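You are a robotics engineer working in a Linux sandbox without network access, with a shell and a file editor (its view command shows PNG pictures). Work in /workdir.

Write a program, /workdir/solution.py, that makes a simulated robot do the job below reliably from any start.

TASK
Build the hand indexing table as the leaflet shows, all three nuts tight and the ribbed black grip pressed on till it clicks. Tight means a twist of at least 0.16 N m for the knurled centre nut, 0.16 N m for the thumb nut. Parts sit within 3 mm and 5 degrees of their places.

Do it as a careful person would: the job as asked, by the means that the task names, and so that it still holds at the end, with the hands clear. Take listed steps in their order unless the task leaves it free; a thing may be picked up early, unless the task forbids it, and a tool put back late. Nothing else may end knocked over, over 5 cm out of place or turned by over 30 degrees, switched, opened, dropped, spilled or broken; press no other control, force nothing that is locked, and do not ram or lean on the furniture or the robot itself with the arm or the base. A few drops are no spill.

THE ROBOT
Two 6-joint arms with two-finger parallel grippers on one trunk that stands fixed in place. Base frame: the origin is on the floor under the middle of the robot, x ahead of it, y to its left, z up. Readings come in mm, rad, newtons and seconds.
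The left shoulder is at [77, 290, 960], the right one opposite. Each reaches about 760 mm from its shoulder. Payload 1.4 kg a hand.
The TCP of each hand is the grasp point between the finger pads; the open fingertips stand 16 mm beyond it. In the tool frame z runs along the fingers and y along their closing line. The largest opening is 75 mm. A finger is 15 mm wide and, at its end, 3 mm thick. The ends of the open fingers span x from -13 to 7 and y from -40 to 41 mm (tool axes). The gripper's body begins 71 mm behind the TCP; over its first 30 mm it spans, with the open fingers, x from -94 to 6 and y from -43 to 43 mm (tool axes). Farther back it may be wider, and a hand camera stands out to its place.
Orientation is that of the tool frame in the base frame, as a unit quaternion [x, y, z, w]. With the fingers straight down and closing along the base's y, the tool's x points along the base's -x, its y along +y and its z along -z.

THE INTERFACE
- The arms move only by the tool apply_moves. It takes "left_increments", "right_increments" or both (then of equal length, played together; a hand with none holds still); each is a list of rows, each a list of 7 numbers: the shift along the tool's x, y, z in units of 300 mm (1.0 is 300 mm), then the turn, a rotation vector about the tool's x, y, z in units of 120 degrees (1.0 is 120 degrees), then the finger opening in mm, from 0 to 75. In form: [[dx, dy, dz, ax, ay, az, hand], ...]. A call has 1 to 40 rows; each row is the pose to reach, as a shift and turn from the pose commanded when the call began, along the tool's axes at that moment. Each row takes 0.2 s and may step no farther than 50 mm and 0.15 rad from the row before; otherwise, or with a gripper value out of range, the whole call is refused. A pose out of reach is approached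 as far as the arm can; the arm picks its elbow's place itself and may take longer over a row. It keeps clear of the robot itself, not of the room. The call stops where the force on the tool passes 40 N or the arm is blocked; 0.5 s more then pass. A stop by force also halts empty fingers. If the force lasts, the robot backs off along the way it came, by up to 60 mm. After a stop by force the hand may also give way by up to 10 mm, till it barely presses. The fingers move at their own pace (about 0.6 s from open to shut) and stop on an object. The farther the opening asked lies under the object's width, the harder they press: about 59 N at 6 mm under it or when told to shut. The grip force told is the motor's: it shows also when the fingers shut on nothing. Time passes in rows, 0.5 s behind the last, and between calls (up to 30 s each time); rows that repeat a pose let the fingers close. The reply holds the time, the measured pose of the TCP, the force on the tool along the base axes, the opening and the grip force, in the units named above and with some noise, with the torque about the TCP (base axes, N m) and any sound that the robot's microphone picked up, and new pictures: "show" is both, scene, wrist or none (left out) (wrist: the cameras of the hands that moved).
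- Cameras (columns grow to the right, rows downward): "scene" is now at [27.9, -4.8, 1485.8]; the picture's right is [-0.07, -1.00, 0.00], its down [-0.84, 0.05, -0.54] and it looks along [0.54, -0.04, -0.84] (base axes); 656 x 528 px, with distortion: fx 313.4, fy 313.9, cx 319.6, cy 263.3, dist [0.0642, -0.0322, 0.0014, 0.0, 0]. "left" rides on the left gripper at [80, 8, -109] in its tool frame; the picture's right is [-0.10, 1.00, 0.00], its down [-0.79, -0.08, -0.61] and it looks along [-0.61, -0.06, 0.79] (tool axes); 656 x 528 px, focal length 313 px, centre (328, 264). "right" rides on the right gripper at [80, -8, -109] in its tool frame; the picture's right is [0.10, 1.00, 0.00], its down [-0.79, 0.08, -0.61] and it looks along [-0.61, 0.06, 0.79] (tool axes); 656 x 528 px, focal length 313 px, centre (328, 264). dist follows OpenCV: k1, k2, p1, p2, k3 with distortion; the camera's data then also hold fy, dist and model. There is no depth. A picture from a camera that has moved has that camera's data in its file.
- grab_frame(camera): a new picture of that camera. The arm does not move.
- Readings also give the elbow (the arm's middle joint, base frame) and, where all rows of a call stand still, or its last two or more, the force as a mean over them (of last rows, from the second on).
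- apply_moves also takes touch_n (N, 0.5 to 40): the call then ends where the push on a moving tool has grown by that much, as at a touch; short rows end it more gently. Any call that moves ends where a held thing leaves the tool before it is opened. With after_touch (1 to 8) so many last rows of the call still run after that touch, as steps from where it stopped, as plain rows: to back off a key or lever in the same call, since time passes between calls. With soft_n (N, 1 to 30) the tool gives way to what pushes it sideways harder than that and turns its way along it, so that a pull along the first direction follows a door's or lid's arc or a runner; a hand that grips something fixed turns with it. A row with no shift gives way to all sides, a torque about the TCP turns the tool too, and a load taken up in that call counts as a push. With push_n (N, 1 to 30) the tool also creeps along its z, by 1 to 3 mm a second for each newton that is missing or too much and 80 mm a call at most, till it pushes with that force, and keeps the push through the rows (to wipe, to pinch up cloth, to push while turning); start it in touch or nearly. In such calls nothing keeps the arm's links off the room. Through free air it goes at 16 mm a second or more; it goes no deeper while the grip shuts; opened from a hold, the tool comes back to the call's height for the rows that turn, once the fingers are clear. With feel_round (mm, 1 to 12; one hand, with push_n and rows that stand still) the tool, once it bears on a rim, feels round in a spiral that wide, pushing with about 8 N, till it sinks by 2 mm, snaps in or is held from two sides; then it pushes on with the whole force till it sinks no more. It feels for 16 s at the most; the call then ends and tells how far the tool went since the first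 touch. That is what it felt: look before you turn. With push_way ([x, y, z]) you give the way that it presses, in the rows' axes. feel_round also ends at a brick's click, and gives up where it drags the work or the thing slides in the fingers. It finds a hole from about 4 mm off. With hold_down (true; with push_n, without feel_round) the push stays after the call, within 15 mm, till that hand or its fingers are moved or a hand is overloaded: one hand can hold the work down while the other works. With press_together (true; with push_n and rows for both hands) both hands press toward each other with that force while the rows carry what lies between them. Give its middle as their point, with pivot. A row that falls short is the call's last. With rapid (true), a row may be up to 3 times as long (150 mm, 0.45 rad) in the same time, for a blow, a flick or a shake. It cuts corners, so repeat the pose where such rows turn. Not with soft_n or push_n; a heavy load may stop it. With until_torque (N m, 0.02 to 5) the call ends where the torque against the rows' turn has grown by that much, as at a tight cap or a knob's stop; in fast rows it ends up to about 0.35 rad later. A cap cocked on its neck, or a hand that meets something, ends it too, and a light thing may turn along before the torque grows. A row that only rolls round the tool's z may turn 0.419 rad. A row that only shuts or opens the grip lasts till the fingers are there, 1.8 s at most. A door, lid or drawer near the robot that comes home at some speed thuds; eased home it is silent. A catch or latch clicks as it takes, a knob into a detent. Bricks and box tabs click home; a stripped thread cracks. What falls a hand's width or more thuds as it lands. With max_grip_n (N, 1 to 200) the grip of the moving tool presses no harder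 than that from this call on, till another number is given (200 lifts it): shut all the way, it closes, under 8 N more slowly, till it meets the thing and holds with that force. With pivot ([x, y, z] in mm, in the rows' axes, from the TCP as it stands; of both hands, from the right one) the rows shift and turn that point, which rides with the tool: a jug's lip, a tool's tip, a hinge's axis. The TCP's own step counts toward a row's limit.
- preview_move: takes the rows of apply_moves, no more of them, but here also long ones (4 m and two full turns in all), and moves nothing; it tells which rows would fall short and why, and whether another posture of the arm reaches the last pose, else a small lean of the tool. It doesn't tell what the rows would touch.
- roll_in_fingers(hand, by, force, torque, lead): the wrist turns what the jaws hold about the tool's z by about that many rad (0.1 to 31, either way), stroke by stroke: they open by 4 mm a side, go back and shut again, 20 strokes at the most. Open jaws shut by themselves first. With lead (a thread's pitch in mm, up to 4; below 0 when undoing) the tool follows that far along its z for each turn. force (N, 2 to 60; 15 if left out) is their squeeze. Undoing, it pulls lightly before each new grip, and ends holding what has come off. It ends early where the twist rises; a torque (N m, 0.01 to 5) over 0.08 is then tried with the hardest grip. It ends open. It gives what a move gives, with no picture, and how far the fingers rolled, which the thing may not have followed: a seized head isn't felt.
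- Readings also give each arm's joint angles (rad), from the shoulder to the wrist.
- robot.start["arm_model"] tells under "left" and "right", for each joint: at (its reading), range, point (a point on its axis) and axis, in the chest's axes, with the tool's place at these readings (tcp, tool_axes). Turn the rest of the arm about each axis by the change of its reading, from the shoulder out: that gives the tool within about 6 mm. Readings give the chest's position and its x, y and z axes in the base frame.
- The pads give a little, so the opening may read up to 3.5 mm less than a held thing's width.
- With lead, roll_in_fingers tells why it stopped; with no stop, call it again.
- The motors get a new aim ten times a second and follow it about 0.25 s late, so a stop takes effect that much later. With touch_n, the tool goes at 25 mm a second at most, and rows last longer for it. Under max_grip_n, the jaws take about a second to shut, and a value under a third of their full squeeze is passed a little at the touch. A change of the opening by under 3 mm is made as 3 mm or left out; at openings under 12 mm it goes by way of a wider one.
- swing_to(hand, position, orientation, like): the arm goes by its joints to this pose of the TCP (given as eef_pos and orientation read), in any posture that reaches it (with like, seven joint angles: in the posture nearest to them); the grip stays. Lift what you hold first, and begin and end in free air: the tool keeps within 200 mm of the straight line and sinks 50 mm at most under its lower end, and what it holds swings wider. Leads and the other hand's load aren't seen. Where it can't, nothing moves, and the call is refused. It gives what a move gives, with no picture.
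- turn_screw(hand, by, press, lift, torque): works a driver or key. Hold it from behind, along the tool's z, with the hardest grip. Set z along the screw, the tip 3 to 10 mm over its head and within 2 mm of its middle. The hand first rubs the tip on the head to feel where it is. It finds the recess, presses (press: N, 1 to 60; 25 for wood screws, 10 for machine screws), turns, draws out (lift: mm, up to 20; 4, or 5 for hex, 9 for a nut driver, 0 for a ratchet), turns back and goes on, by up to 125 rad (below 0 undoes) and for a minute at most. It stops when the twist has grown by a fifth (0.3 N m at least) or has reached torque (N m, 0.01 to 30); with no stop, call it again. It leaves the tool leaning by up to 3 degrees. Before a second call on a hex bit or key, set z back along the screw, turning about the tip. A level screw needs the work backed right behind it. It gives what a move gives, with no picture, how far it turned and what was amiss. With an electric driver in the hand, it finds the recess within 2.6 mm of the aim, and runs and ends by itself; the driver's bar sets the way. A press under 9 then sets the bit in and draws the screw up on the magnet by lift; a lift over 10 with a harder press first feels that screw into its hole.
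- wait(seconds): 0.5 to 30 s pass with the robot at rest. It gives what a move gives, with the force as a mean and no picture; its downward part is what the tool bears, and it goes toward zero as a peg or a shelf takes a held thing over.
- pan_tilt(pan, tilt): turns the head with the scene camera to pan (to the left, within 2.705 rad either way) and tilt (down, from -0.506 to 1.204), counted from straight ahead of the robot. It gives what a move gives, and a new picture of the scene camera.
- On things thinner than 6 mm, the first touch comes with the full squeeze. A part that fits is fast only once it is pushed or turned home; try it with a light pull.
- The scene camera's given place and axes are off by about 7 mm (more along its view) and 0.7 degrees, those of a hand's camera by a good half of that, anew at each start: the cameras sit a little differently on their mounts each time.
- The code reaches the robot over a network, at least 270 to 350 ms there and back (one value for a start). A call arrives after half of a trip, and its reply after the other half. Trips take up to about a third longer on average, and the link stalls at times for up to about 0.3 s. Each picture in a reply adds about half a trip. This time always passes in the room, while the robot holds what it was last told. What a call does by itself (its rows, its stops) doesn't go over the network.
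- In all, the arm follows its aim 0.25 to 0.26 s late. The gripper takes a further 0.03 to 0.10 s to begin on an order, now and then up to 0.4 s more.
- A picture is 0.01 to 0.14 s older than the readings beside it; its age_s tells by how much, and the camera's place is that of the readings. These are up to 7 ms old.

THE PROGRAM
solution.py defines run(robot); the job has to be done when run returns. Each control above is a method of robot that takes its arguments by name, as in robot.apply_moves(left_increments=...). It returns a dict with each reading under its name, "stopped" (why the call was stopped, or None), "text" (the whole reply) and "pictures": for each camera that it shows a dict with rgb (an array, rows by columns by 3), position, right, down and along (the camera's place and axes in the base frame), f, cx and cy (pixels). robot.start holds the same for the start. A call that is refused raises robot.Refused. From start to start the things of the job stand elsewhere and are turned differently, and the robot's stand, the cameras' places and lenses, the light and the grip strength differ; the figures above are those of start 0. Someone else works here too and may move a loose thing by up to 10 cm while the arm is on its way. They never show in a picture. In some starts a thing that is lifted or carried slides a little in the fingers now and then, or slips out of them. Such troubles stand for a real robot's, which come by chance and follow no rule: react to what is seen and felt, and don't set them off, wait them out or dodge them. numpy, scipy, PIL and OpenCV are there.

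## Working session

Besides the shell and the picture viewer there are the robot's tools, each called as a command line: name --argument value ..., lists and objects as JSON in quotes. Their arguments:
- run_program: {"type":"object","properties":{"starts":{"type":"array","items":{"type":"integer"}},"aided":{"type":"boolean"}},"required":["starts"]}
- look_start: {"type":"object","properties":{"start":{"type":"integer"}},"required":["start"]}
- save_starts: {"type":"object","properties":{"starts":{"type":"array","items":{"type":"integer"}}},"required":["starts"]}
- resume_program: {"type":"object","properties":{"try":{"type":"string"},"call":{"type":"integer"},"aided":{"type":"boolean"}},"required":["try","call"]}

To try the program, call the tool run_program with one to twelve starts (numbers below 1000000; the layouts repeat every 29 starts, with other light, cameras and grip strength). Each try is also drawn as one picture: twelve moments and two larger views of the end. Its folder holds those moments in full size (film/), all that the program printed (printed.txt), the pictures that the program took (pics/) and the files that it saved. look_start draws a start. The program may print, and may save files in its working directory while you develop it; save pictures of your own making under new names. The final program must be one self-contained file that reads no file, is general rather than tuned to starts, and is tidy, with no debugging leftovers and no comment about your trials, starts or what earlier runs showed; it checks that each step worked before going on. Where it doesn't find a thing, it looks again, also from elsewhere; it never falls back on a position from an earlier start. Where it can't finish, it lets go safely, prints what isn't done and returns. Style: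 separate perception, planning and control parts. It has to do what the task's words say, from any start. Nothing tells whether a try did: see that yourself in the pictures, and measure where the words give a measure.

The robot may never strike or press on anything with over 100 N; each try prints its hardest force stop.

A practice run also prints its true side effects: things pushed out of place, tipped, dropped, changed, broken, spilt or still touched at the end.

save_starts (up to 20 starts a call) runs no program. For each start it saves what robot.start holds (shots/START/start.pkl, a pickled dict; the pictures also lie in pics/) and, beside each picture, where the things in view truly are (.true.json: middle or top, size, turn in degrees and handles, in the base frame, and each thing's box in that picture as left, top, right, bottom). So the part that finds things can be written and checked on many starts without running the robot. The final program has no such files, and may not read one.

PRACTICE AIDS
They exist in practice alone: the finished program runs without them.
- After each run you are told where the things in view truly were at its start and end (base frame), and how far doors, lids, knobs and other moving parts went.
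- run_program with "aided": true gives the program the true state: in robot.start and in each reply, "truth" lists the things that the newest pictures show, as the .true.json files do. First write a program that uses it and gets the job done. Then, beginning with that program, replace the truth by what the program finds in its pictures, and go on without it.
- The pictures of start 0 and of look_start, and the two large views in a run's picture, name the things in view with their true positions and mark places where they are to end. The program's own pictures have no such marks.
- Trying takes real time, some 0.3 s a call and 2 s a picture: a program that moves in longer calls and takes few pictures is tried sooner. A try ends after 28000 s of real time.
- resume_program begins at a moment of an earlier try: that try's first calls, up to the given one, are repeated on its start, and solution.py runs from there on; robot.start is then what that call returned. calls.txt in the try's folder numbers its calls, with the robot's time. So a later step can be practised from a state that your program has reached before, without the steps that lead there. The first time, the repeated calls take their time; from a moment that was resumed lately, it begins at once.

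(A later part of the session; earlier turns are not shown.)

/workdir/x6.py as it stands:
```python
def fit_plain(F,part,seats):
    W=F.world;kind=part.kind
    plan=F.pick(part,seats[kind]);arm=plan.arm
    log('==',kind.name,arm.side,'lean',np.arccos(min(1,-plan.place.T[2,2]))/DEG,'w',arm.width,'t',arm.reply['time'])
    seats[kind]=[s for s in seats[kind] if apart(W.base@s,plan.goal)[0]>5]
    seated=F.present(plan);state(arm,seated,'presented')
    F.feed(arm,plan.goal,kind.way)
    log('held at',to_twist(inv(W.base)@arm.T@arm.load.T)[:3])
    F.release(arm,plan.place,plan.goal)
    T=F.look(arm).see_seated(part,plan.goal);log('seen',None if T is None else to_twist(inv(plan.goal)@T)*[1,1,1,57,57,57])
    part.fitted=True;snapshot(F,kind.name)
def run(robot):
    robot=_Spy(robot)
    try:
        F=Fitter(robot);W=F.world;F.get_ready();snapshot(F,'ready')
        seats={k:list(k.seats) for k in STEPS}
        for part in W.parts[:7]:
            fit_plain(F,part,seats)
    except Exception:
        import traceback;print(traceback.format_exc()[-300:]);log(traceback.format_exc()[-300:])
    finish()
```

View /workdir/m.png

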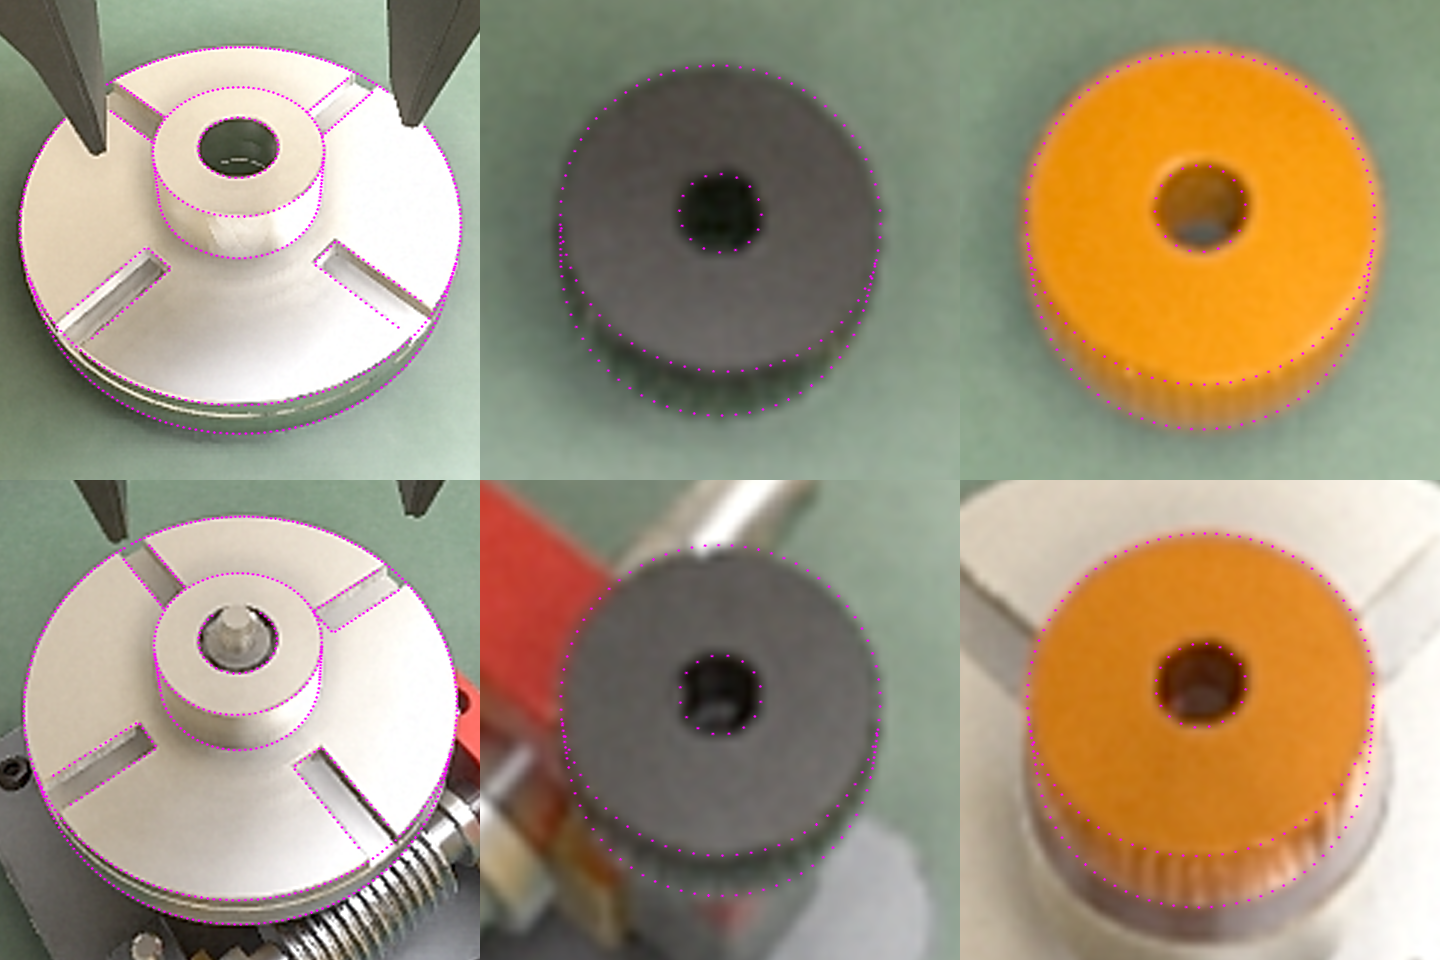

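```bash
cd /workdir && ls && wc -l src/*.py dbg.py x6.py x7.py x8.py && cat mk.sh && cat src/a_geometry.py src/b_models.py
```

```text
__pycache__
a.txt
b.txt
base.pkl
base2.pkl
built.py
cal1.py
cal2.py
cal3.py
cal4.py
cal5.py
cal6.py
cal7.py
cal8.py
crop.py
dbg.py
dev.py
exp1.py
explib.py
fitdev.py
fr.py
hand.pkl
kin.py
layouts.pkl
m.png
mk.sh
mo.py
pics
runs
shots
shp.py
shp2.py
shp3.py
solution.py
src
start0
t1.py
t2.py
t3.py
t4.py
t5.py
t6.py
t7.py
t8.py
util.py
v.py
x1.py
x2.py
x3.py
x4.py
x5.py
x6.py
x7.py
x8.py
zo.py
  193 src/a_geometry.py
  149 src/b_models.py
  249 src/c_vision.py
   70 src/d_parts.py
  128 src/e_arm_model.py
  196 src/f_world.py
  143 src/g_planning.py
  143 src/h_control.py
  179 src/i_skills.py
   83 dbg.py
   21 x6.py
   46 x7.py
   63 x8.py
 1663 total
#!/bin/bash
cd /workdir; cat src/*.py dbg.py $1 > solution.py; python3 -m py_compile solution.py && echo built
from collections import namedtuple
from dataclasses import dataclass, field
from functools import cached_property, lru_cache

import cv2
import numpy as np
from scipy.spatial import ConvexHull
from scipy.spatial.transform import Rotation

DEG = np.pi / 180
X, Y, Z = np.eye(3)


# ======================================================================================
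# Geometry: poses are 4 x 4 matrices in mm; a twist is [shift, rotation vector]
# ======================================================================================

def unit(v):
    return v / np.maximum(np.linalg.norm(v, axis=-1, keepdims=True), 1e-12)


def rot(vector):
    vector = np.asarray(vector, float)
    return Rotation.from_rotvec(vector.reshape(-1, 3)).as_matrix().reshape(vector.shape + (3,))


def rotvec(R):
    return Rotation.from_matrix(R).as_rotvec()


def pose(p=(0, 0, 0), R=None):
    T = np.eye(4)
    T[:3, 3] = p
    if R is not None:
        T[:3, :3] = R
    return T


def flat(x, y, z, yaw=0.0):
    return pose((x, y, z), rot(Z * yaw))


def inv(T):
    return pose(-T[:3, :3].T @ T[:3, 3], T[:3, :3].T)


def carry(T, points):
    return np.asarray(points, float) @ T[:3, :3].T + T[:3, 3]


def shifted(T, by):
    return pose(by) @ T


def from_twist(twist):
    return pose(twist[:3], rot(twist[3:]))


def to_twist(T):
    return np.r_[T[:3, 3], rotvec(T[:3, :3])]


def heading(T):
    return np.arctan2(T[1, 0], T[0, 0])


def wrap(angle, period=2 * np.pi):
    return (angle + period / 2) % period - period / 2


def spin(axis, angle, point=(0, 0, 0)):
    """The motion that turns about an axis through a point; angle may be an array."""
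    R = rot(np.multiply.outer(angle, axis))
    T = np.tile(np.eye(4), R.shape[:-2] + (1, 1))
    T[..., :3, :3], T[..., :3, 3] = R, point - R @ np.asarray(point, float)
    return T


def angle_about(axis, a, b):
    """The turn about an axis that brings direction a nearest to b; all may be arrays."""
    return np.arctan2((axis * np.cross(a, b)).sum(-1), (a * b).sum(-1) - (axis * a).sum(-1) * (axis * b).sum(-1))


def apart(A, B):
    """The distance and the angle between two poses."""
    twist = to_twist(inv(A) @ B)
    return np.linalg.norm(twist[:3]), np.linalg.norm(twist[3:])


class Solid:
    """A convex body given by its corners, with its faces and points along its edges."""

    def __init__(self, corners, colour, sharp=25 * DEG, spacing=1.2):
        self.corners, self.colour = np.asarray(corners, float), colour
        hull = ConvexHull(self.corners)
        self.planes = np.unique(hull.equations.round(5), axis=0)
        rows = []
        for face, (triangle, neighbours) in enumerate(zip(hull.simplices, hull.neighbors)):
            for k, other in enumerate(neighbours):
                n1, n2 = hull.equations[face, :3], hull.equations[other, :3]
                if other < face or n1 @ n2 > 0.99999:
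                    continue
                a, b = self.corners[np.delete(triangle, k)]
                count = max(1, round(np.linalg.norm(b - a) / spacing))
                for s in (np.arange(count) + 0.5) / count:
                    rows.append(np.r_[a + s * (b - a), unit(b - a), n1, n2, n1 @ n2 < np.cos(sharp)])
        self.edges = np.array(rows)


def ring(radius, count=None):
    count = count or int(np.clip(4 * round(radius * 0.7), 16, 64))
    angles = (np.arange(count) + 0.5) * 2 * np.pi / count
    return radius / np.cos(np.pi / count) ** 0.8 * np.c_[np.cos(angles), np.sin(angles)]


def box(xs, ys, zs, colour):
    return Solid([(x, y, z) for x in xs for y in ys for z in zs], colour)


def rod(radius, span, colour, at=(0, 0), axis=2):
    """A cylinder along a coordinate axis; at gives its other two coordinates."""
    return Solid(np.vstack([np.insert(ring(radius) + at, axis, end, axis=1) for end in span]), colour)


def hole(radius, centre, normal):
    """The rim of a round opening, as edge points."""
    normal = np.asarray(normal, float)
    u = unit(np.cross(normal, X if abs(normal[0]) < 0.9 else Y))
    spokes = unit(ring(radius, int(max(16, 5 * radius))) @ np.array([u, np.cross(normal, u)]))
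    normals = np.tile(normal, (len(spokes), 1))
    return np.c_[centre + radius * spokes, np.cross(normal, spokes), normals, normals, np.ones(len(spokes))]


def line(a, b, normal, spacing=1.2):
    """A straight edge drawn on a face, as edge points."""
    a, b = np.asarray(a, float), np.asarray(b, float)
    count = max(1, round(np.linalg.norm(b - a) / spacing))
    return np.array([np.r_[a + s * (b - a), unit(b - a), normal, normal, 1] for s in (np.arange(count) + 0.5) / count])


class Shape:
    """A rigid thing made of convex solids; marks are further edges, plain solids show none."""

    def __init__(self, solids, marks=(), plain=()):
        self.solids = list(solids) + list(plain)
        self.planes = np.vstack([s.planes for s in self.solids])
        self.starts = np.cumsum([0] + [len(s.planes) for s in self.solids[:-1]])
        self.corners = np.vstack([s.corners for s in self.solids])
        self.colours = np.array([s.colour for s in self.solids])
        edges = np.vstack([s.edges for s in solids] + list(marks) + [np.zeros((0, 13))])
        p, n1, n2 = edges[:, :3], edges[:, 6:9], edges[:, 9:12]
        a, b, c = (self.distance(p + 0.05 * d) < 0 for d in (n1 - n2, n2 - n1, n1 + n2))
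        seam = (edges[:, 12] > 0) & (np.abs((n1 * n2).sum(1)) < 0.9) & (a.astype(int) + b + c != 0)
        seam &= ~(c & (a != b))
        self.edges = edges[~seam & (self.distance(p) > -0.15)]

    @cached_property
    def probes(self):
        """Points all over the shape's edges, about 3 mm apart."""
        points = np.vstack([self.corners] + [s.edges[:, :3] for s in self.solids])
        return points[np.unique((points / 3).round(), axis=0, return_index=True)[1]]

    @cached_property
    def bounds(self):
        return self.corners.min(0), self.corners.max(0)

    def distance(self, points):
        """About how far points lie outside the shape; negative inside."""
        heights = points @ self.planes[:, :3].T + self.planes[:, 3]
        return np.maximum.reduceat(heights, self.starts, axis=1).min(1)

    def cast(self, origin, rays):
        """For each ray the multiple of it at which it enters the shape, and the solid hit."""
        slope = (rays @ self.planes[:, :3].T).astype(np.float32)
        slope[slope == 0] = 1e-9
        t = -(self.planes[:, :3] @ origin + self.planes[:, 3]).astype(np.float32) / slope
        enter = np.maximum.reduceat(np.where(slope < 0, t, -np.inf), self.starts, axis=1)
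        leave = np.minimum.reduceat(np.where(slope > 0, t, np.inf), self.starts, axis=1)
        enter = np.where((enter < leave) & (enter > 0), enter, np.inf)
        return enter.min(1), enter.argmin(1)


def gap(a, place_a, b, place_b, enough=15.0):
    """About how far two shapes are apart, up to enough; negative where they overlap."""
    result = enough
    for shape, other, T in ((a, b, inv(place_a) @ place_b), (b, a, inv(place_b) @ place_a)):
        (low, high), hull = shape.bounds, carry(T, other.corners)
        if (hull.min(0) > high + enough).any() or (hull.max(0) < low - enough).any():
            return enough
        points = carry(T, other.probes)
        points = points[((points > low - result) & (points < high + result)).all(1)]
        result = shape.distance(points).min(initial=result)
    return result


# ======================================================================================
# Models: each part's axes are those it has in the finished table. The table's own frame
# has its origin on the bench under the spindle, x away from the robot and z up.
# ======================================================================================

BENCH = 740.0
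WORM_X, WORM_Z, PEDESTAL_Y, PIN_SPACING = -43.6, 36.6, 44.0, 17.0


def lathe(profile, colour, at=(0, 0), axis=2, sharp=25 * DEG):
    """A convex turned body from (radius, place along the axis) pairs."""
    count = len(ring(profile[0][0]))
    return Solid(np.vstack([np.insert(ring(r, count) + at, axis, h, axis=1) for r, h in profile]), colour, sharp)


def base_shape():
    def outline(inset, z):
        return [(x + (10 - inset) * np.cos(a), y + (10 - inset) * np.sin(a), z)
                for k, (x, y) in enumerate([(46, 50), (-70, 50), (-70, -50), (46, -50)])
                for a in (90 * k + np.arange(0, 91, 15)) * DEG]

    solids = [Solid(outline(0, 0) + outline(0, 12.5) + outline(1.5, 14), "grey"),
              rod(7.9, (14, 84.5), "light"), rod(3.9, (84.5, 93), "light")]
    for s in (1, -1):
        across = (s * PEDESTAL_Y - 6.9, s * PEDESTAL_Y + 6.9)
        solids += [lathe([(4.75, 14), (4.75, 14.5), (2.8, 16.3)], "dark", at, sharp=55 * DEG)
                   for at in ((43, s * 47), (-69, s * 18))]
        solids += [box((WORM_X + t * 10.4, WORM_X + t * 23.9), across, (14, 36.6), "grey") for t in (1, -1)]
        solids += [box((WORM_X - 10.4, WORM_X + 10.4), across, (14, 23.3), "grey"),
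                   rod(2.85, (36.6, 45.8), "light", (WORM_X + PIN_SPACING, s * PEDESTAL_Y)),
                   rod(2.9, (36.6, 58.1), "light", (WORM_X - PIN_SPACING, s * PEDESTAL_Y))]
    return Shape(solids)


def bearing_shape():
    return Shape([rod(23.8, (12.2, 17), "steel"), rod(23.8, (0, 4.8), "steel")],
                 [hole(8.1, 17 * Z, Z), hole(8.1, 0 * Z, -Z)], [rod(21.3, (4.8, 12.2), "dark")])


def wheel_shape():
    return Shape([rod(33.6, (0, 11.8), "brass"), rod(17.8, (11.8, 30), "brass")], [hole(8.1, 30 * Z, Z)])


def plate_shape():
    marks = [hole(8.0, 26 * Z, Z)]
    for k in range(4):
        slot = carry(flat(0, 0, 11.5, k * np.pi / 2), [(45, 3.4, 0), (24, 3.4, 0), (24, -3.4, 0), (45, -3.4, 0)])
        marks += [line(a, b, Z) for a, b in zip(slot, slot[1:])]
    return Shape([rod(47.2, (0, 11.5), "steel"), rod(17.4, (11.5, 26), "steel")], marks)


def nut_shape(radius, bore, colour):
    return Shape([rod(radius, (3, 14), colour)], [hole(bore, 14 * Z, Z)], [rod(radius - 3, (0, 3), colour)])


def arch(radius, centre, side, up):
    """The half of a hole's rim that lies up (1) or down (-1) from its centre, on a face towards side * y."""
    rim = hole(radius, np.array(centre), side * Y)
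    rim[:, 9:12] = -up * Z
    return rim[(rim[:, 2] - centre[2]) * up > 0]


def shell_shape():
    solids, marks = [], []
    for s in (1, -1):
        solids += [box((s * 6, s * 10.2), (-7.5, 7.5), (3.2, 16), "brass")]
        solids += [box((s * 6, s * 13.05), (t * 7.5, t * 11.25), (0, 16), "brass") for t in (1, -1)]
        marks += [arch(6, (0, s * 11.25, 16), s, -1), line((-6, s * 11.25, 0), (6, s * 11.25, 0), s * Y)]
    return Shape(solids, marks, [box((-6, 6), (-11.25, 11.25), (3.2, 10), "brass")])


def clamp_shape():
    legs = [box((s * 6, s * 23.95), (-6.9, 6.9), (0, 6), "red") for s in (1, -1)]
    holes = [hole(3.15, np.array([s * PIN_SPACING, 0, z]), n) for s in (1, -1) for z, n in ((15.4, Z), (0, -Z))]
    shape = Shape([box((-23.95, 23.95), (-6.9, 6.9), (6, 15.4), "red")] + legs, holes)
    notch = (np.abs(shape.edges[:, 0]) < 6.1) & (np.abs(shape.edges[:, 2] - 3.1) < 3)
    shape.edges = np.vstack([shape.edges[~notch]] + [arch(6, (0, s * 6.9, 0), s, 1) for s in (1, -1)])
    return shape


def worm_solids():
    return [rod(r, span, "steel", axis=1) for r, span in
            ((5.95, (-61, 55.8)), (4.9, (-74.6, -61)), (10.7, (-17.8, 17.8)), (8.9, (-31.4, -26.9)),
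             (8.9, (26.9, 31.4)))]


def cradle_solids():
    posts = [box((s * 6.5, s * 15.9), (t * 39.9, t * 47.9), (-16.3, 2.4), "light") for s in (1, -1) for t in (1, -1)]
    return [box((-20, 20), (-56, 56), (-16.7, -16.3), "light")] + posts


def grip_solids():
    return [lathe([(20, 11), (20, -8.6), (18.4, -10.2)], "dark", axis=1)]


def grip_marks():
    return [hole(4.4, 11 * Y, Y), hole(12.5, -10.2 * Y, -Y)]


def stand_solids():
    rails = [box((s * 13.6, s * 18.7), (-17.8, 17.8), (-20.6, -16.1), "light") for s in (1, -1)]
    return [box((-26, 26), (-20, 20), (-21, -20.6), "light")] + rails


def leaflet_shape():
    side = [(0, 0), (193, 0), (134, 265)]
    return Shape([Solid([(x, y, z) for x, z in side for y in (-210, 210)], "light", spacing=6)])


@lru_cache(maxsize=None)
def finger_shape(opening):
    """The two fingers at a whole number of millimetres apart, in the tool's frame."""
    # z, x at the camera's side, x at the back, y inside, y outside
    sections = [(15.5, 6, -6.5, 0, 2.8), (-5, 6, -24, 0.3, 6.5), (-11, 6, -30, 0.5, 7.6), (-50, 7, -78, 2.5, 24),
                (-64, 7, -94, 3, 25.5)]
    return Shape([], plain=[
        Solid([(x, s * (y + opening / 2), c[0]) for c in pair for x in c[1:3] for y in c[3:]], "dark", spacing=3)
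        for s in (1, -1) for pair in zip(sections, sections[1:])])


def wrist_shape():
    """The gripper's body, the wrist behind it, and the camera on its stalk."""
    boxes = [((-94, 9), (-46, 46), (-101, -61)), ((-84, -4), (-42, 42), (-215, -101)),
             ((-4, 80), (-14, 14), (-140, -108)), ((66, 106), (-28, 28), (-142, -100))]
    return Shape([], plain=[Solid([(x, y, z) for x in xs for y in ys for z in zs], "dark", spacing=4)
                            for xs, ys, zs in boxes])


@lru_cache(maxsize=None)
def hand_marks(opening):
    """The edges of the hand that its own camera sees."""
    lines = [([(5.44, -0.69, 15), (6.33, 2.36, 15), (5.84, 7.48, -11.3), (6.3, 23.6, -51.2)], X),
             ([(5.44, -0.69, 15), (8.86, 2.55, -50)], X),
             ([(-5.89, -0.08, 15), (-23.57, 0.31, -5), (-39.59, 1.63, -22)], -Y)]
    marks = [hole(1.08, np.array([2.13, y, -80.0]), -Z) for y in (-19.94, 0, 19.94)] * 3
    for flip in ([1, 1, 1], [1, -1, 1]):
        for points, normal in lines:
            points = (points + Y * opening / 2) * flip
            marks += [line(a, b, normal * flip) for a, b in zip(points, points[1:])]
    return Shape([], marks, [box((-84, -4), (-42, 42), (-215, -150), "dark")])


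BASE, LEAFLET, WRIST = base_shape(), leaflet_shape(), wrist_shape()
PALM = Shape([], plain=WRIST.solids[:2])
LEAFLET_FOOT = Shape([Solid([(x, y, z) for x, z in ((0, 0), (25, 0), (25, 50)) for y in (-210, 210)], "light")])
PLATFORM = Shape([], plain=[Solid([(x, y, z) for x in (-100, 165) for y in (-420, 420) for z in (700, 915)], "dark",
                                  spacing=8)])
```

```bash
cd /workdir && cat src/c_vision.py
```

```text
# ======================================================================================
# Perception I: one picture. Colours tell roughly where a thing is, edges tell exactly.
# A "body" is a pair of a shape and its pose; here poses are in the camera's frame.
# ======================================================================================

COLOURS = ["bench", "light", "steel", "grey", "dark", "red", "brass", "orange"]
Fit = namedtuple("Fit", "T cov support count")


def ramp(value, low, high):
    return np.clip((value - low) / (high - low), 0, 1)


def root(cov):
    values, vectors = np.linalg.eigh(cov)
    return vectors * np.sqrt(np.maximum(values, 1e-12))


class View:
    """A picture without distortion; T is the pose of its camera."""

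    def __init__(self, picture):
        self.rgb, self.f = picture["rgb"], picture["f"]
        self.centre = np.array([picture["cx"], picture["cy"]]) - 0.5
        if picture.get("dist") is not None:
            given, ideal = (np.array([[self.f, 0, self.centre[0]], [0, fy, self.centre[1]], [0, 0, 1]])
                            for fy in (picture.get("fy", self.f), self.f))
            self.rgb = cv2.undistort(self.rgb, given, np.asarray(picture["dist"], float), None, ideal)
        axes = np.c_[picture["right"], picture["down"], picture["along"]]
        self.T = pose(picture["position"], Rotation.from_matrix(axes).as_matrix())
        self.size = np.array(self.rgb.shape[1::-1])
        self.image = cv2.GaussianBlur(np.sqrt(self.rgb.astype(np.float32) / 255 + 0.02), (0, 0), 0.6)

    def project(self, points):
        return points[..., :2] / np.maximum(points[..., 2:], 1) * self.f + self.centre

    def rays(self, pixels):
        return np.concatenate([(pixels - self.centre) / self.f, np.ones(pixels.shape[:-1] + (1,))], -1)

    def shows(self, pixels, border=3):
        return ((pixels > border) & (pixels < self.size - 1 - border)).all(-1)

    @staticmethod
    def sample(image, pixels):
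        pixels = pixels.astype(np.float32)
        return cv2.remap(image, pixels[..., 0], pixels[..., 1], cv2.INTER_LINEAR, borderMode=cv2.BORDER_REPLICATE)

    @cached_property
    def colours(self):
        """How well each pixel suits each of COLOURS, judged against the green bench near it."""
        r, g, b = cv2.split(np.log(cv2.GaussianBlur(self.rgb.astype(np.float32), (0, 0), 0.6) + 8))
        tones = np.dstack([r - g, b - g, g])
        lit = g > min(np.log(50), np.median(g))
        green = lit & (r - g < np.percentile((r - g)[lit], 2) + 0.09)
        sums = cv2.GaussianBlur(np.dstack([tones, np.ones_like(g)]) * green[..., None], (0, 0), 25)
        bench = (sums[..., :3] + 0.02 * np.median(tones[green], axis=0)) / (sums[..., 3:] + 0.02)
        redness, blueness, brightness = cv2.split((tones - bench).astype(np.float32))
        red = ramp(redness + 0.6 * blueness, 0.33, 0.48)
        warm = ramp(-blueness, 0.1, 0.25) * (1 - red)
        orange = ramp(redness - 0.75 + 0.58 * np.exp(1.4 * blueness), -0.04, 0.04)
        clipped = ramp(r, np.log(240), np.log(255))
        black = ramp(-brightness, 0.55, 0.85) * (1 - red)
        neutral = ramp(redness, 0.06, 0.15) * (1 - warm) * (1 - red)
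        light = neutral * ramp(brightness, -0.3, -0.05)
        dark = np.maximum(neutral * ramp(-brightness, 0.1, 0.35), black)
        glint = neutral * ramp(brightness, 0.15, 0.4)
        other = np.maximum.reduce([ramp(redness, 0.06, 0.15), warm, black])
        return np.dstack([1 - other, light, np.maximum(light, 0.4 * other * (1 - warm) * (1 - red)),
                          neutral * (0.5 + 0.5 * ramp(blueness, 0.08, 0.18)), dark, red,
                          np.maximum(warm * (1 - 0.5 * orange), 0.5 * glint), warm * (0.5 + 0.5 * np.maximum(orange, 0.8 * clipped))])

    @cached_property
    def edge_directions(self):
        """The picture's gradient directions, as doubled angles so that both polarities count."""
        image = cv2.GaussianBlur(self.image, (0, 0), 1.0)
        gx, gy = cv2.Sobel(image, -1, 1, 0) / 8, cv2.Sobel(image, -1, 0, 1) / 8
        xx, xy, yy = (gx * gx).sum(2), (gx * gy).sum(2), (gy * gy).sum(2)
        return cv2.GaussianBlur(np.dstack([xx - yy, 2 * xy]) / (xx + yy + 0.02 ** 2)[..., None], (0, 0), 1.2)

    def cover(self, bodies, grow=2):
        """The pixels that the bodies take up."""
        mask = np.zeros(self.rgb.shape[:2], np.uint8)
        for shape, T in bodies:
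            for solid in shape.solids:
                points = carry(T, solid.corners)
                if points[:, 2].max() > 20:
                    points[:, 2] = np.maximum(points[:, 2], 5)
                    cv2.fillConvexPoly(mask, cv2.convexHull(self.project(points).round().astype(np.int32)), 1)
        return cv2.dilate(mask, np.ones((2 * grow + 1,) * 2, np.uint8)) > 0


def template(view, shape, T):
    """Points on a body with the colour each should show, and points of the bench round it."""
    outline = view.project(carry(T, shape.corners))
    step = max(0.7, np.sqrt(cv2.contourArea(cv2.convexHull(outline.astype(np.float32))) / 130),
               np.sqrt(np.prod(np.ptp(outline, axis=0)) / 1200))
    blur = round(1.6 / step)
    low, high = outline.min(0) - (blur + 2.5) * step, outline.max(0) + (blur + 3) * step
    pixels = np.stack(np.meshgrid(*(np.arange(a, b, step) for a, b in zip(low, high))), -1)
    rays, back = view.rays(pixels).reshape(-1, 3), inv(T)
    depth, solid = shape.cast(back[:3, 3], rays @ back[:3, :3].T)
    inside = np.isfinite(depth)
    away = cv2.distanceTransform((~inside).reshape(pixels.shape[:2]).astype(np.uint8), cv2.DIST_L2, 3).ravel()
    keep = inside | ((away > blur + 0.5) & (away < blur + 2.5))
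    colour = np.where(inside, np.array([COLOURS.index(c) for c in shape.colours])[solid], 0)
    return (rays * np.where(inside, depth, T[2, 3])[:, None])[keep], colour[keep]


def likeness(view, points, colour, hidden):
    """How well a template, laid at each of several places, suits the picture: 0 to 1."""
    pixels = view.project(points)
    u, v = np.moveaxis(np.clip(pixels.round(), 0, view.size - 1).astype(int), -1, 0)
    seen = view.shows(pixels) & ~hidden[v, u]
    suits = view.colours[v, u, colour] * seen
    body, bench = colour > 0, colour == 0
    share = seen[..., body].sum(-1) / max(1, body.sum())
    within = suits[..., body].sum(-1) / (seen[..., body].sum(-1) + 1)
    around = (suits[..., bench].sum(-1) + 3) / (seen[..., bench].sum(-1) + 5)
    return within * around * ramp(share, 0.1, 0.7) * (0.8 + 0.2 * share)


def search(view, shape, rest, turns, low, high, hidden, count=4):
    """The best (likeness, pose in the room) of a shape that lies as in rest, within a rectangle."""
    corners = carry(rest, shape.corners)
    extent, middle = np.ptp(corners, axis=0), (corners.min(0) + corners.max(0)) / 2
    step = np.clip(extent[:2].min() / 7, 2.5, 8)
    yaws = np.linspace(*turns, 1 + int(np.ptp(turns) * extent[:2].max() / (3 * step)))
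    places = np.mgrid[low[0]:high[0]:step, low[1]:high[1]:step, 0:1].reshape(3, -1).T
    camera = inv(view.T)
    centres = carry(camera, places + middle * Z)
    pixels = view.project(centres)
    ahead = view.shows(pixels) & (centres[:, 2] > extent.max() / 2 + 30)
    places, pixels = places[ahead], pixels[ahead].astype(int)
    hint = view.colours[..., COLOURS.index(shape.colours[0])] * ~hidden
    places = places[cv2.blur(hint, (7, 7))[pixels[:, 1], pixels[:, 0]] > 0.2]
    scores, best_yaws = np.zeros(len(places)), np.zeros(len(places))
    cells = (places[:, :2] // 80) @ [1, 1000]
    for cell in np.unique(cells):
        group = np.flatnonzero(cells == cell)
        centre = places[group].mean(0)
        shifts = (places[group] - centre) @ camera[:3, :3].T
        for yaw in yaws:
            points, colour = template(view, shape, camera @ flat(*centre, yaw) @ pose(-middle * [1, 1, 0]) @ rest)
            score = likeness(view, points + shifts[:, None], colour, hidden)
            best_yaws[group] = np.where(score > scores[group], yaw, best_yaws[group])
            scores[group] = np.maximum(score, scores[group])
            if score.max() < 0.1:
                break
    found = []
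    while len(found) < count and scores.max(initial=0) > 0.15:
        k = scores.argmax()
        found.append((scores[k], flat(*places[k], best_yaws[k]) @ pose(-middle * [1, 1, 0]) @ rest))
        scores[np.linalg.norm(places - places[k], axis=1) < 0.6 * extent[:2].max()] = 0
    return found


def edge_normals(view, T, edges):
    along = unit(view.project(carry(T, edges[:, :3] + 0.05 * edges[:, 3:6])) - view.project(carry(T, edges[:, :3])))
    return np.c_[-along[:, 1], along[:, 0]]


def visible_edges(view, shape, T, others=()):
    """A body's creases and outlines that neither it nor the other bodies hide."""
    eye, edges = inv(T)[:3, 3], shape.edges
    a, b = ((edges[:, k:k + 3] * (eye - edges[:, :3])).sum(1) > 0 for k in (6, 9))
    edges = edges[(a != b) | (a & (edges[:, 12] > 0))]
    points = carry(T, edges[:, :3])
    keep = (points[:, 2] > 20) & view.shows(view.project(points))
    edges, points = edges[keep], points[keep]
    keep = shape.cast(eye, edges[:, :3] - eye)[0] > 1 - 1 / points[:, 2]
    edges, points = edges[keep], points[keep]
    pixels, normals, depth = view.project(points), edge_normals(view, T, edges), points[:, 2:]
    keep = np.ones(len(edges), bool)
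    for other, place in others:
        back = inv(place)
        for side in (-2, 2):
            rays = (view.rays(pixels + side * normals) * depth) @ back[:3, :3].T
            keep &= other.cast(back[:3, 3], rays)[0] > 1 - 1.5 / depth[:, 0]
    return edges[keep]


def edge_candidates(view, pixels, normals, reach):
    """Offsets and strengths of the four clearest picture edges across each model edge."""
    steps, along = np.arange(-reach - 1, reach + 1.01, 0.5), np.c_[normals[:, 1], -normals[:, 0]]
    at = pixels[:, None] + steps[:, None] * normals[:, None]
    a, b, c = (view.sample(view.image, at + k * along[:, None]) for k in (-1.2, 0, 1.2))
    mean = (a + b + c) / 3
    slope = np.linalg.norm(mean[:, 2:] - mean[:, :-2], axis=2)
    sideways = np.linalg.norm(a - c, axis=2)[:, 2:-2] / 2.4
    left, peak, right = slope[:, :-2], slope[:, 1:-1], slope[:, 2:]
    strength = (peak > left) * (peak >= right) * peak ** 4
    strength /= (peak ** 2 + 0.03 ** 2) * (peak ** 2 + 4 * sideways ** 2 + 1e-9)
    offset = steps[2:-2] + 0.25 * (left - right) / np.minimum(left - 2 * peak + right, -1e-6)
    best = np.argsort(-strength, axis=1)[:, :4]
    strength = np.take_along_axis(strength, best, 1)
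    return np.where(strength > 0, np.take_along_axis(offset, best, 1), 0), strength


def edge_motion(view, T, edges, normals):
    """Pixels that each edge moves across itself for a twist of the body."""
    points = carry(T, edges[:, :3])
    gain = (np.c_[normals, -(normals * points[:, :2]).sum(1) / points[:, 2]] * view.f / points[:, 2:]) @ T[:3, :3]
    return np.c_[gain, np.cross(edges[:, :3], gain)]


def slide(view, shape, T, cov, others, reach):
    """The pose moved to where its edges, slid over the picture by up to reach pixels, lie best."""
    edges = visible_edges(view, shape, T, others)
    if len(edges) < 8:
        return T
    edges = edges[::max(1, len(edges) // 250)]
    n, spread = edge_normals(view, T, edges), root(cov)
    shifts = np.mgrid[-reach:reach + 1:1.5, -reach:reach + 1:1.5].reshape(2, -1).T
    found = view.sample(view.edge_directions, view.project(carry(T, edges[:, :3]))[:, None] + shifts)
    agreement = found[..., 0] * (n[:, :1] ** 2 - n[:, 1:] ** 2) + found[..., 1] * 2 * n[:, :1] * n[:, 1:]
    J, weight = edge_motion(view, T, edges, n) @ spread, 10 / len(edges)
    wanted = n @ shifts[agreement.mean(0).argmax()]
    return T @ from_twist(spread @ np.linalg.solve(np.eye(6) + weight * J.T @ J, weight * J.T @ wanted))


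def fit_edges(view, shape, guess, cov, others=(), reaches=(8, 4, 2.5), start=None):
    """The likeliest pose of a body, given a guess with the covariance of its twist."""
    spread = root(cov)
    u = np.zeros(6) if start is None else np.linalg.solve(spread, to_twist(inv(guess) @ start))
    for reach in reaches:
        T = guess @ from_twist(spread @ u)
        edges = visible_edges(view, shape, T, others)
        if len(edges) < 12:
            return Fit(guess, cov, 0.0, 0)
        normals = edge_normals(view, T, edges)
        offset, strength = edge_candidates(view, view.project(carry(T, edges[:, :3])), normals, reach)
        J, change = edge_motion(view, T, edges, normals) @ spread, np.zeros(6)
        for sigma in np.geomspace(reach / 2, max(0.45, reach / 8), 10):
            weight = strength * np.exp(-0.5 * ((offset - (J @ change)[:, None]) / sigma) ** 2)
            weight /= (weight.sum(1, keepdims=True) + 0.25) * sigma ** 2 * (1 + len(edges) / 150)
            information = np.eye(6) + (J.T * weight.sum(1)) @ J
            change = np.linalg.solve(information, J.T @ (weight * offset).sum(1) - u)
        u = u + change
    support = (strength * np.exp(-0.5 * ((offset - (J @ change)[:, None]) / 0.6) ** 2)).max(1).mean()
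    return Fit(guess @ from_twist(spread @ u), spread @ np.linalg.solve(information, spread.T), support, len(edges))


def locate(view, shape, guess, cov, others=(), reach=12):
    """fit_edges from the guess itself and from the best slide of it; the better of the two."""
    starts = (None, slide(view, shape, guess, cov, others, reach))
    return max((fit_edges(view, shape, guess, cov, others, (6, 3.5, 2.5), start) for start in starts),
               key=lambda fit: fit.support)
```

```bash
cd /workdir && cat src/d_parts.py src/e_arm_model.py
```

```text
# ======================================================================================
# Models: the kinds of part, how they may lie, how they may be held and where they go
# ======================================================================================

Grasp = namedtuple("Grasp", "T width cost")  # T is the tool's pose in the part's frame
LEANS = np.arange(-20, 51, 5)


def pinches(at, width, yaw=0, leans=LEANS, cost=0.0):
    """Grasps from above with the fingers' lowest point over at; with yaw 0 they close along y."""
    grasps = []
    for lean in leans:
        R = rot(-Y * lean * DEG) @ np.diag([-1.0, 1, -1])
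        tip = np.array([2, 0, 6.2 * np.sign(lean)]) * np.sin(lean * DEG)
        T = flat(*at, yaw * DEG) @ pose(tip - 15.5 * R[:, 2], R)
        grasps.append(Grasp(T, width, cost + (lean / 25) ** 2))
    return grasps


def turns(axis, degrees):
    return spin(axis, np.arange(0, 360, degrees) * DEG)


@dataclass(eq=False)
class Kind:
    name: str
    shape: Shape
    weight: float  # N
    seats: list  # places in the table's frame
    grasps: list
    same: np.ndarray  # the turns after which it can be held in the same way
    alike: np.ndarray = None  # the turns after which it may be fitted just as well
    entry: float = 0.0  # how far from its seat it first meets the table
    way: np.ndarray = field(default_factory=lambda: -Z)  # the direction in which it goes on
    rests: list = field(default_factory=lambda: [np.eye(4)])  # how it may lie on the bench, the usual way first
    yaws: tuple = (0, 0)  # the range of headings that look different
    holder: tuple = None  # the holder's shape, both shapes together, and the part's height in it

    def __post_init__(self):
        self.alike = self.same if self.alike is None else self.alike


def both_sides(x, z):
    return [pose((x, s * PEDESTAL_Y, z)) for s in (1, -1)]


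BEARING = Kind("thrust bearing", bearing_shape(), 1.6, [pose(14 * Z)], pinches((0, 0, 4), 47), turns(Z, 10), entry=79)
WHEEL = Kind("worm wheel", wheel_shape(), 4.2, [pose(31 * Z)], pinches((0, 0, 15.5), 35), turns(Z, 10), entry=62)
SHELL = Kind("half shell", shell_shape(), 0.3, both_sides(WORM_X, 20.7), pinches((0, 0, 3), 22.5), turns(Z, 180),
             entry=16, yaws=(0, np.pi))
WORM = Kind("worm shaft", Shape(worm_solids()), 1.9, [pose((WORM_X, 0, WORM_Z))],
            [g for yaw, cost in ((90, 1.5), (-90, 0)) for g in pinches((0, -68, -7), 10, yaw, LEANS[::2], cost)],
            turns(Y, 7.5), entry=8, rests=[pose(10.3 * Z)], yaws=(-np.pi, np.pi),
            holder=(Shape(cradle_solids()), Shape(worm_solids() + cradle_solids()), 20))
CLAMP = Kind("saddle clamp", clamp_shape(), 0.2, both_sides(WORM_X, 36.6),
             pinches((0, 0, 5), 48, 90) + pinches((-15, 0, 5), 14, cost=1) + pinches((15, 0, 5), 14, cost=1),
             turns(Z, 180), entry=21.5, yaws=(0, np.pi))
THUMB_NUT = Kind("thumb nut", nut_shape(12.3, 3.45, "dark"), 0.2, both_sides(WORM_X - PIN_SPACING, 52.6),
                 pinches((0, 0, 3.5), 24), turns(Z, 10), entry=5.8)
GRIP = Kind("hand grip", Shape(grip_solids(), grip_marks()), 0.3, [pose((WORM_X, -72, WORM_Z))],
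            [g for yaw in (90, -90) for g in pinches((0, -1, -8), 40, yaw, np.arange(-20, 41, 10))],
            turns(Y, 7.5), entry=14, way=Y, rests=[pose(20 * Z)], yaws=(-np.pi, np.pi),
            holder=(Shape(stand_solids()), Shape(grip_solids() + stand_solids(), grip_marks()), 24))
PLATE = Kind("face plate", plate_shape(), 2.5, [pose(61 * Z)], pinches((0, 0, 14), 34.5), turns(Z, 10), turns(Z, 90),
             entry=32, yaws=(0, np.pi / 2))
CENTRE_NUT = Kind("centre nut", nut_shape(15.8, 4.45, "orange"), 0.3, [pose(87 * Z)], pinches((0, 0, 3.5), 31),
                  turns(Z, 10), entry=6)
STEPS = [BEARING, WHEEL, SHELL, WORM, CLAMP, THUMB_NUT, GRIP, PLATE, CENTRE_NUT]


# ======================================================================================
# Perception II: where a hand truly is, given its joints. Pictures of known things
# correct the joints' readings, their sag, the shoulder's place and the camera's mount.
# ======================================================================================

class Chain:
    """An arm's kinematics: a turning foot, three parallel joints and a two-joint wrist."""

    def __init__(self, model, chest):
        active = np.any(model["axis"], axis=1)
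        self.at, self.limits = np.array(model["at"])[active], np.array(model["range"])[active]
        self.points = carry(chest, np.array(model["point"])[active])
        self.axes = unit(np.array(model["axis"])[active] @ chest[:3, :3].T)
        self.tool = chest @ pose(model["tcp"], Rotation.from_matrix(np.transpose(model["tool_axes"])).as_matrix())
        self.wrist = self.points[5] + self.axes[5] * (self.axes[5] @ (self.points[4] - self.points[5]))

    def links(self, q):
        T, links = np.eye(4), []
        for k in range(6):
            T = T @ spin(self.axes[k], q[..., k] - self.at[k], self.points[k])
            links.append(T)
        return links

    def forward(self, q):
        return self.links(q)[-1] @ self.tool

    def inverse(self, T):
        """The joints for tool poses; NaN where the arm is too short."""
        (foot, shoulder, elbow, pitch), (up, n, _, _, yaw, roll) = self.points[:4], self.axes
        motion = T @ inv(self.tool)
        first = angle_about(up, self.wrist - foot, (motion @ np.r_[self.wrist, 1])[..., :3] - foot)
        motion = spin(up, -first, foot) @ motion
        R, wrist = motion[..., :3, :3], (motion @ np.r_[self.wrist, 1])[..., :3]
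        new_roll = R @ roll
        new_yaw = unit(np.cross(n, new_roll)) * np.sign(yaw @ np.cross(n, roll))
        total = angle_about(n, yaw, new_yaw)
        bend = rot(np.multiply.outer(total, n))
        fifth = angle_about(new_yaw, bend @ roll, new_roll)
        sixth = angle_about(new_roll, new_yaw, R @ yaw)
        reach = wrist - bend @ (self.wrist - pitch) - shoulder
        upper, fore = elbow - shoulder, pitch - elbow
        cosine = ((reach ** 2).sum(-1) - upper @ upper - fore @ fore) / (2 * np.sqrt((upper @ upper) * (fore @ fore)))
        before = angle_about(n, upper, fore)
        third = np.sign(before) * np.arccos(np.clip(cosine, -1, 1)) - before
        second = angle_about(n, upper + rot(np.multiply.outer(third, n)) @ fore, reach)
        q = self.at + np.stack([first, second, third, total - second - third, fifth, sixth], -1)
        middle = self.limits.mean(1)
        return np.where(np.abs(cosine)[..., None] < 1, middle + wrap(q - middle), np.nan)

    def slack(self, q):
        """How far the tightest joint is from its limit; negative out of reach."""
        return np.nan_to_num(np.minimum(q - self.limits[:, 0], self.limits[:, 1] - q).min(-1), nan=-1)

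    def torques(self, q, point, force, moment=(0, 0, 0)):
        """The joint torques in N m that go with a force at a point of the tool and a moment."""
        links = self.links(q)
        at = (links[5] @ self.tool @ np.r_[point, 1])[..., :3]
        return np.stack([((np.cross(at - (link @ np.r_[pivot, 1])[..., :3], force) / 1000 + moment)
                          * (link[..., :3, :3] @ axis)).sum(-1)
                         for link, pivot, axis in zip(links, self.points, self.axes)], -1)

    def wrist_load(self, q):
        """The torque that the hand's weight puts on the two wrist joints."""
        return self.torques(q, [-44, 0, -90], -Z) * [0, 0, 0, 11, 7, 0]


class Calibration:
    """A Kalman filter over one arm's errors; drift takes up what the others don't explain."""

    MOUNT, OFFSET, SAG, FOOT, DRIFT = (slice(k, k + 6) for k in range(0, 30, 6))

    def __init__(self, chain, mount):
        self.chain, self.nominal_mount = chain, mount
        self.x, self.sigma = np.zeros(30), np.zeros(30)
        self.x[self.SAG] = np.array([0, 0, 0, 0.4, 0.9, 0]) * DEG
        self.sigma[self.MOUNT] = np.r_[3, 3, 4, np.full(3, 0.3 * DEG)]
        self.sigma[self.OFFSET] = np.array([1.5, 1, 1, 3, 3, 3]) * DEG
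        self.sigma[self.SAG] = np.array([0, 0, 0, 0.25, 0.5, 0]) * DEG
        self.sigma[self.FOOT] = np.r_[20, 20, 6, np.array([1, 1, 2]) * DEG]
        self.sigma[self.DRIFT] = np.r_[0.9, 0.9, 0.6, np.full(3, 0.12 * DEG)]
        self.P, self.last = np.diag(self.sigma ** 2), chain.at

    def frame(self, x):
        foot = self.chain.points[0]
        return pose(foot + x[self.DRIFT][:3]) @ from_twist(x[self.FOOT]) @ pose(-foot)

    def joint_errors(self, q, x):
        return x[self.OFFSET] + x[self.SAG] * self.chain.wrist_load(q)

    def tool(self, q, x=None):
        """The tool's true pose in the room at these joint readings."""
        x = self.x if x is None else x
        return self.frame(x) @ self.chain.forward(q + self.joint_errors(q, x)) @ pose(R=rot(x[self.DRIFT][3:]))

    def joints(self, T):
        """The joint readings at which the tool truly has these poses."""
        q = self.chain.inverse(inv(self.frame(self.x)) @ T @ pose(R=rot(-self.x[self.DRIFT][3:])))
        return q - self.joint_errors(np.nan_to_num(q) - self.x[self.OFFSET], self.x)

    def mount(self, x=None):
        return self.nominal_mount @ from_twist((self.x if x is None else x)[self.MOUNT])

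    def camera(self, q, x=None):
        return self.tool(q, x) @ self.mount(x)

    def moved_to(self, q):
        keep = np.ones(30)
        keep[self.DRIFT] = 0.8 * np.exp(-np.abs(q - self.last).max() / (30 * DEG))
        self.x *= keep
        self.P = self.P * np.outer(keep, keep) + np.diag((1 - keep ** 2) * self.sigma ** 2)
        self.last = q

    def expect(self, seen, noise):
        """The pose seen(x) that a body should have before the camera, its covariance and gradient."""
        T, H = seen(self.x), np.zeros((6, 30))
        for k in np.flatnonzero(self.sigma):
            step = 1e-3 * self.sigma[k]
            H[:, k] = to_twist(inv(T) @ seen(self.x + step * np.eye(30)[k])) / step
        return T, H @ self.P @ H.T + noise, H

    def learn(self, expected, fit):
        T, cov, H = expected
        gain, surprise = self.P @ H.T @ np.linalg.inv(cov), to_twist(inv(T) @ fit.T)
        self.x = self.x + gain @ surprise
        if np.linalg.norm(surprise[:3]) < 12:  # a larger step is too far from linear to gain certainty from
            self.P = self.P - gain @ (cov - fit.cov) @ gain.T
```

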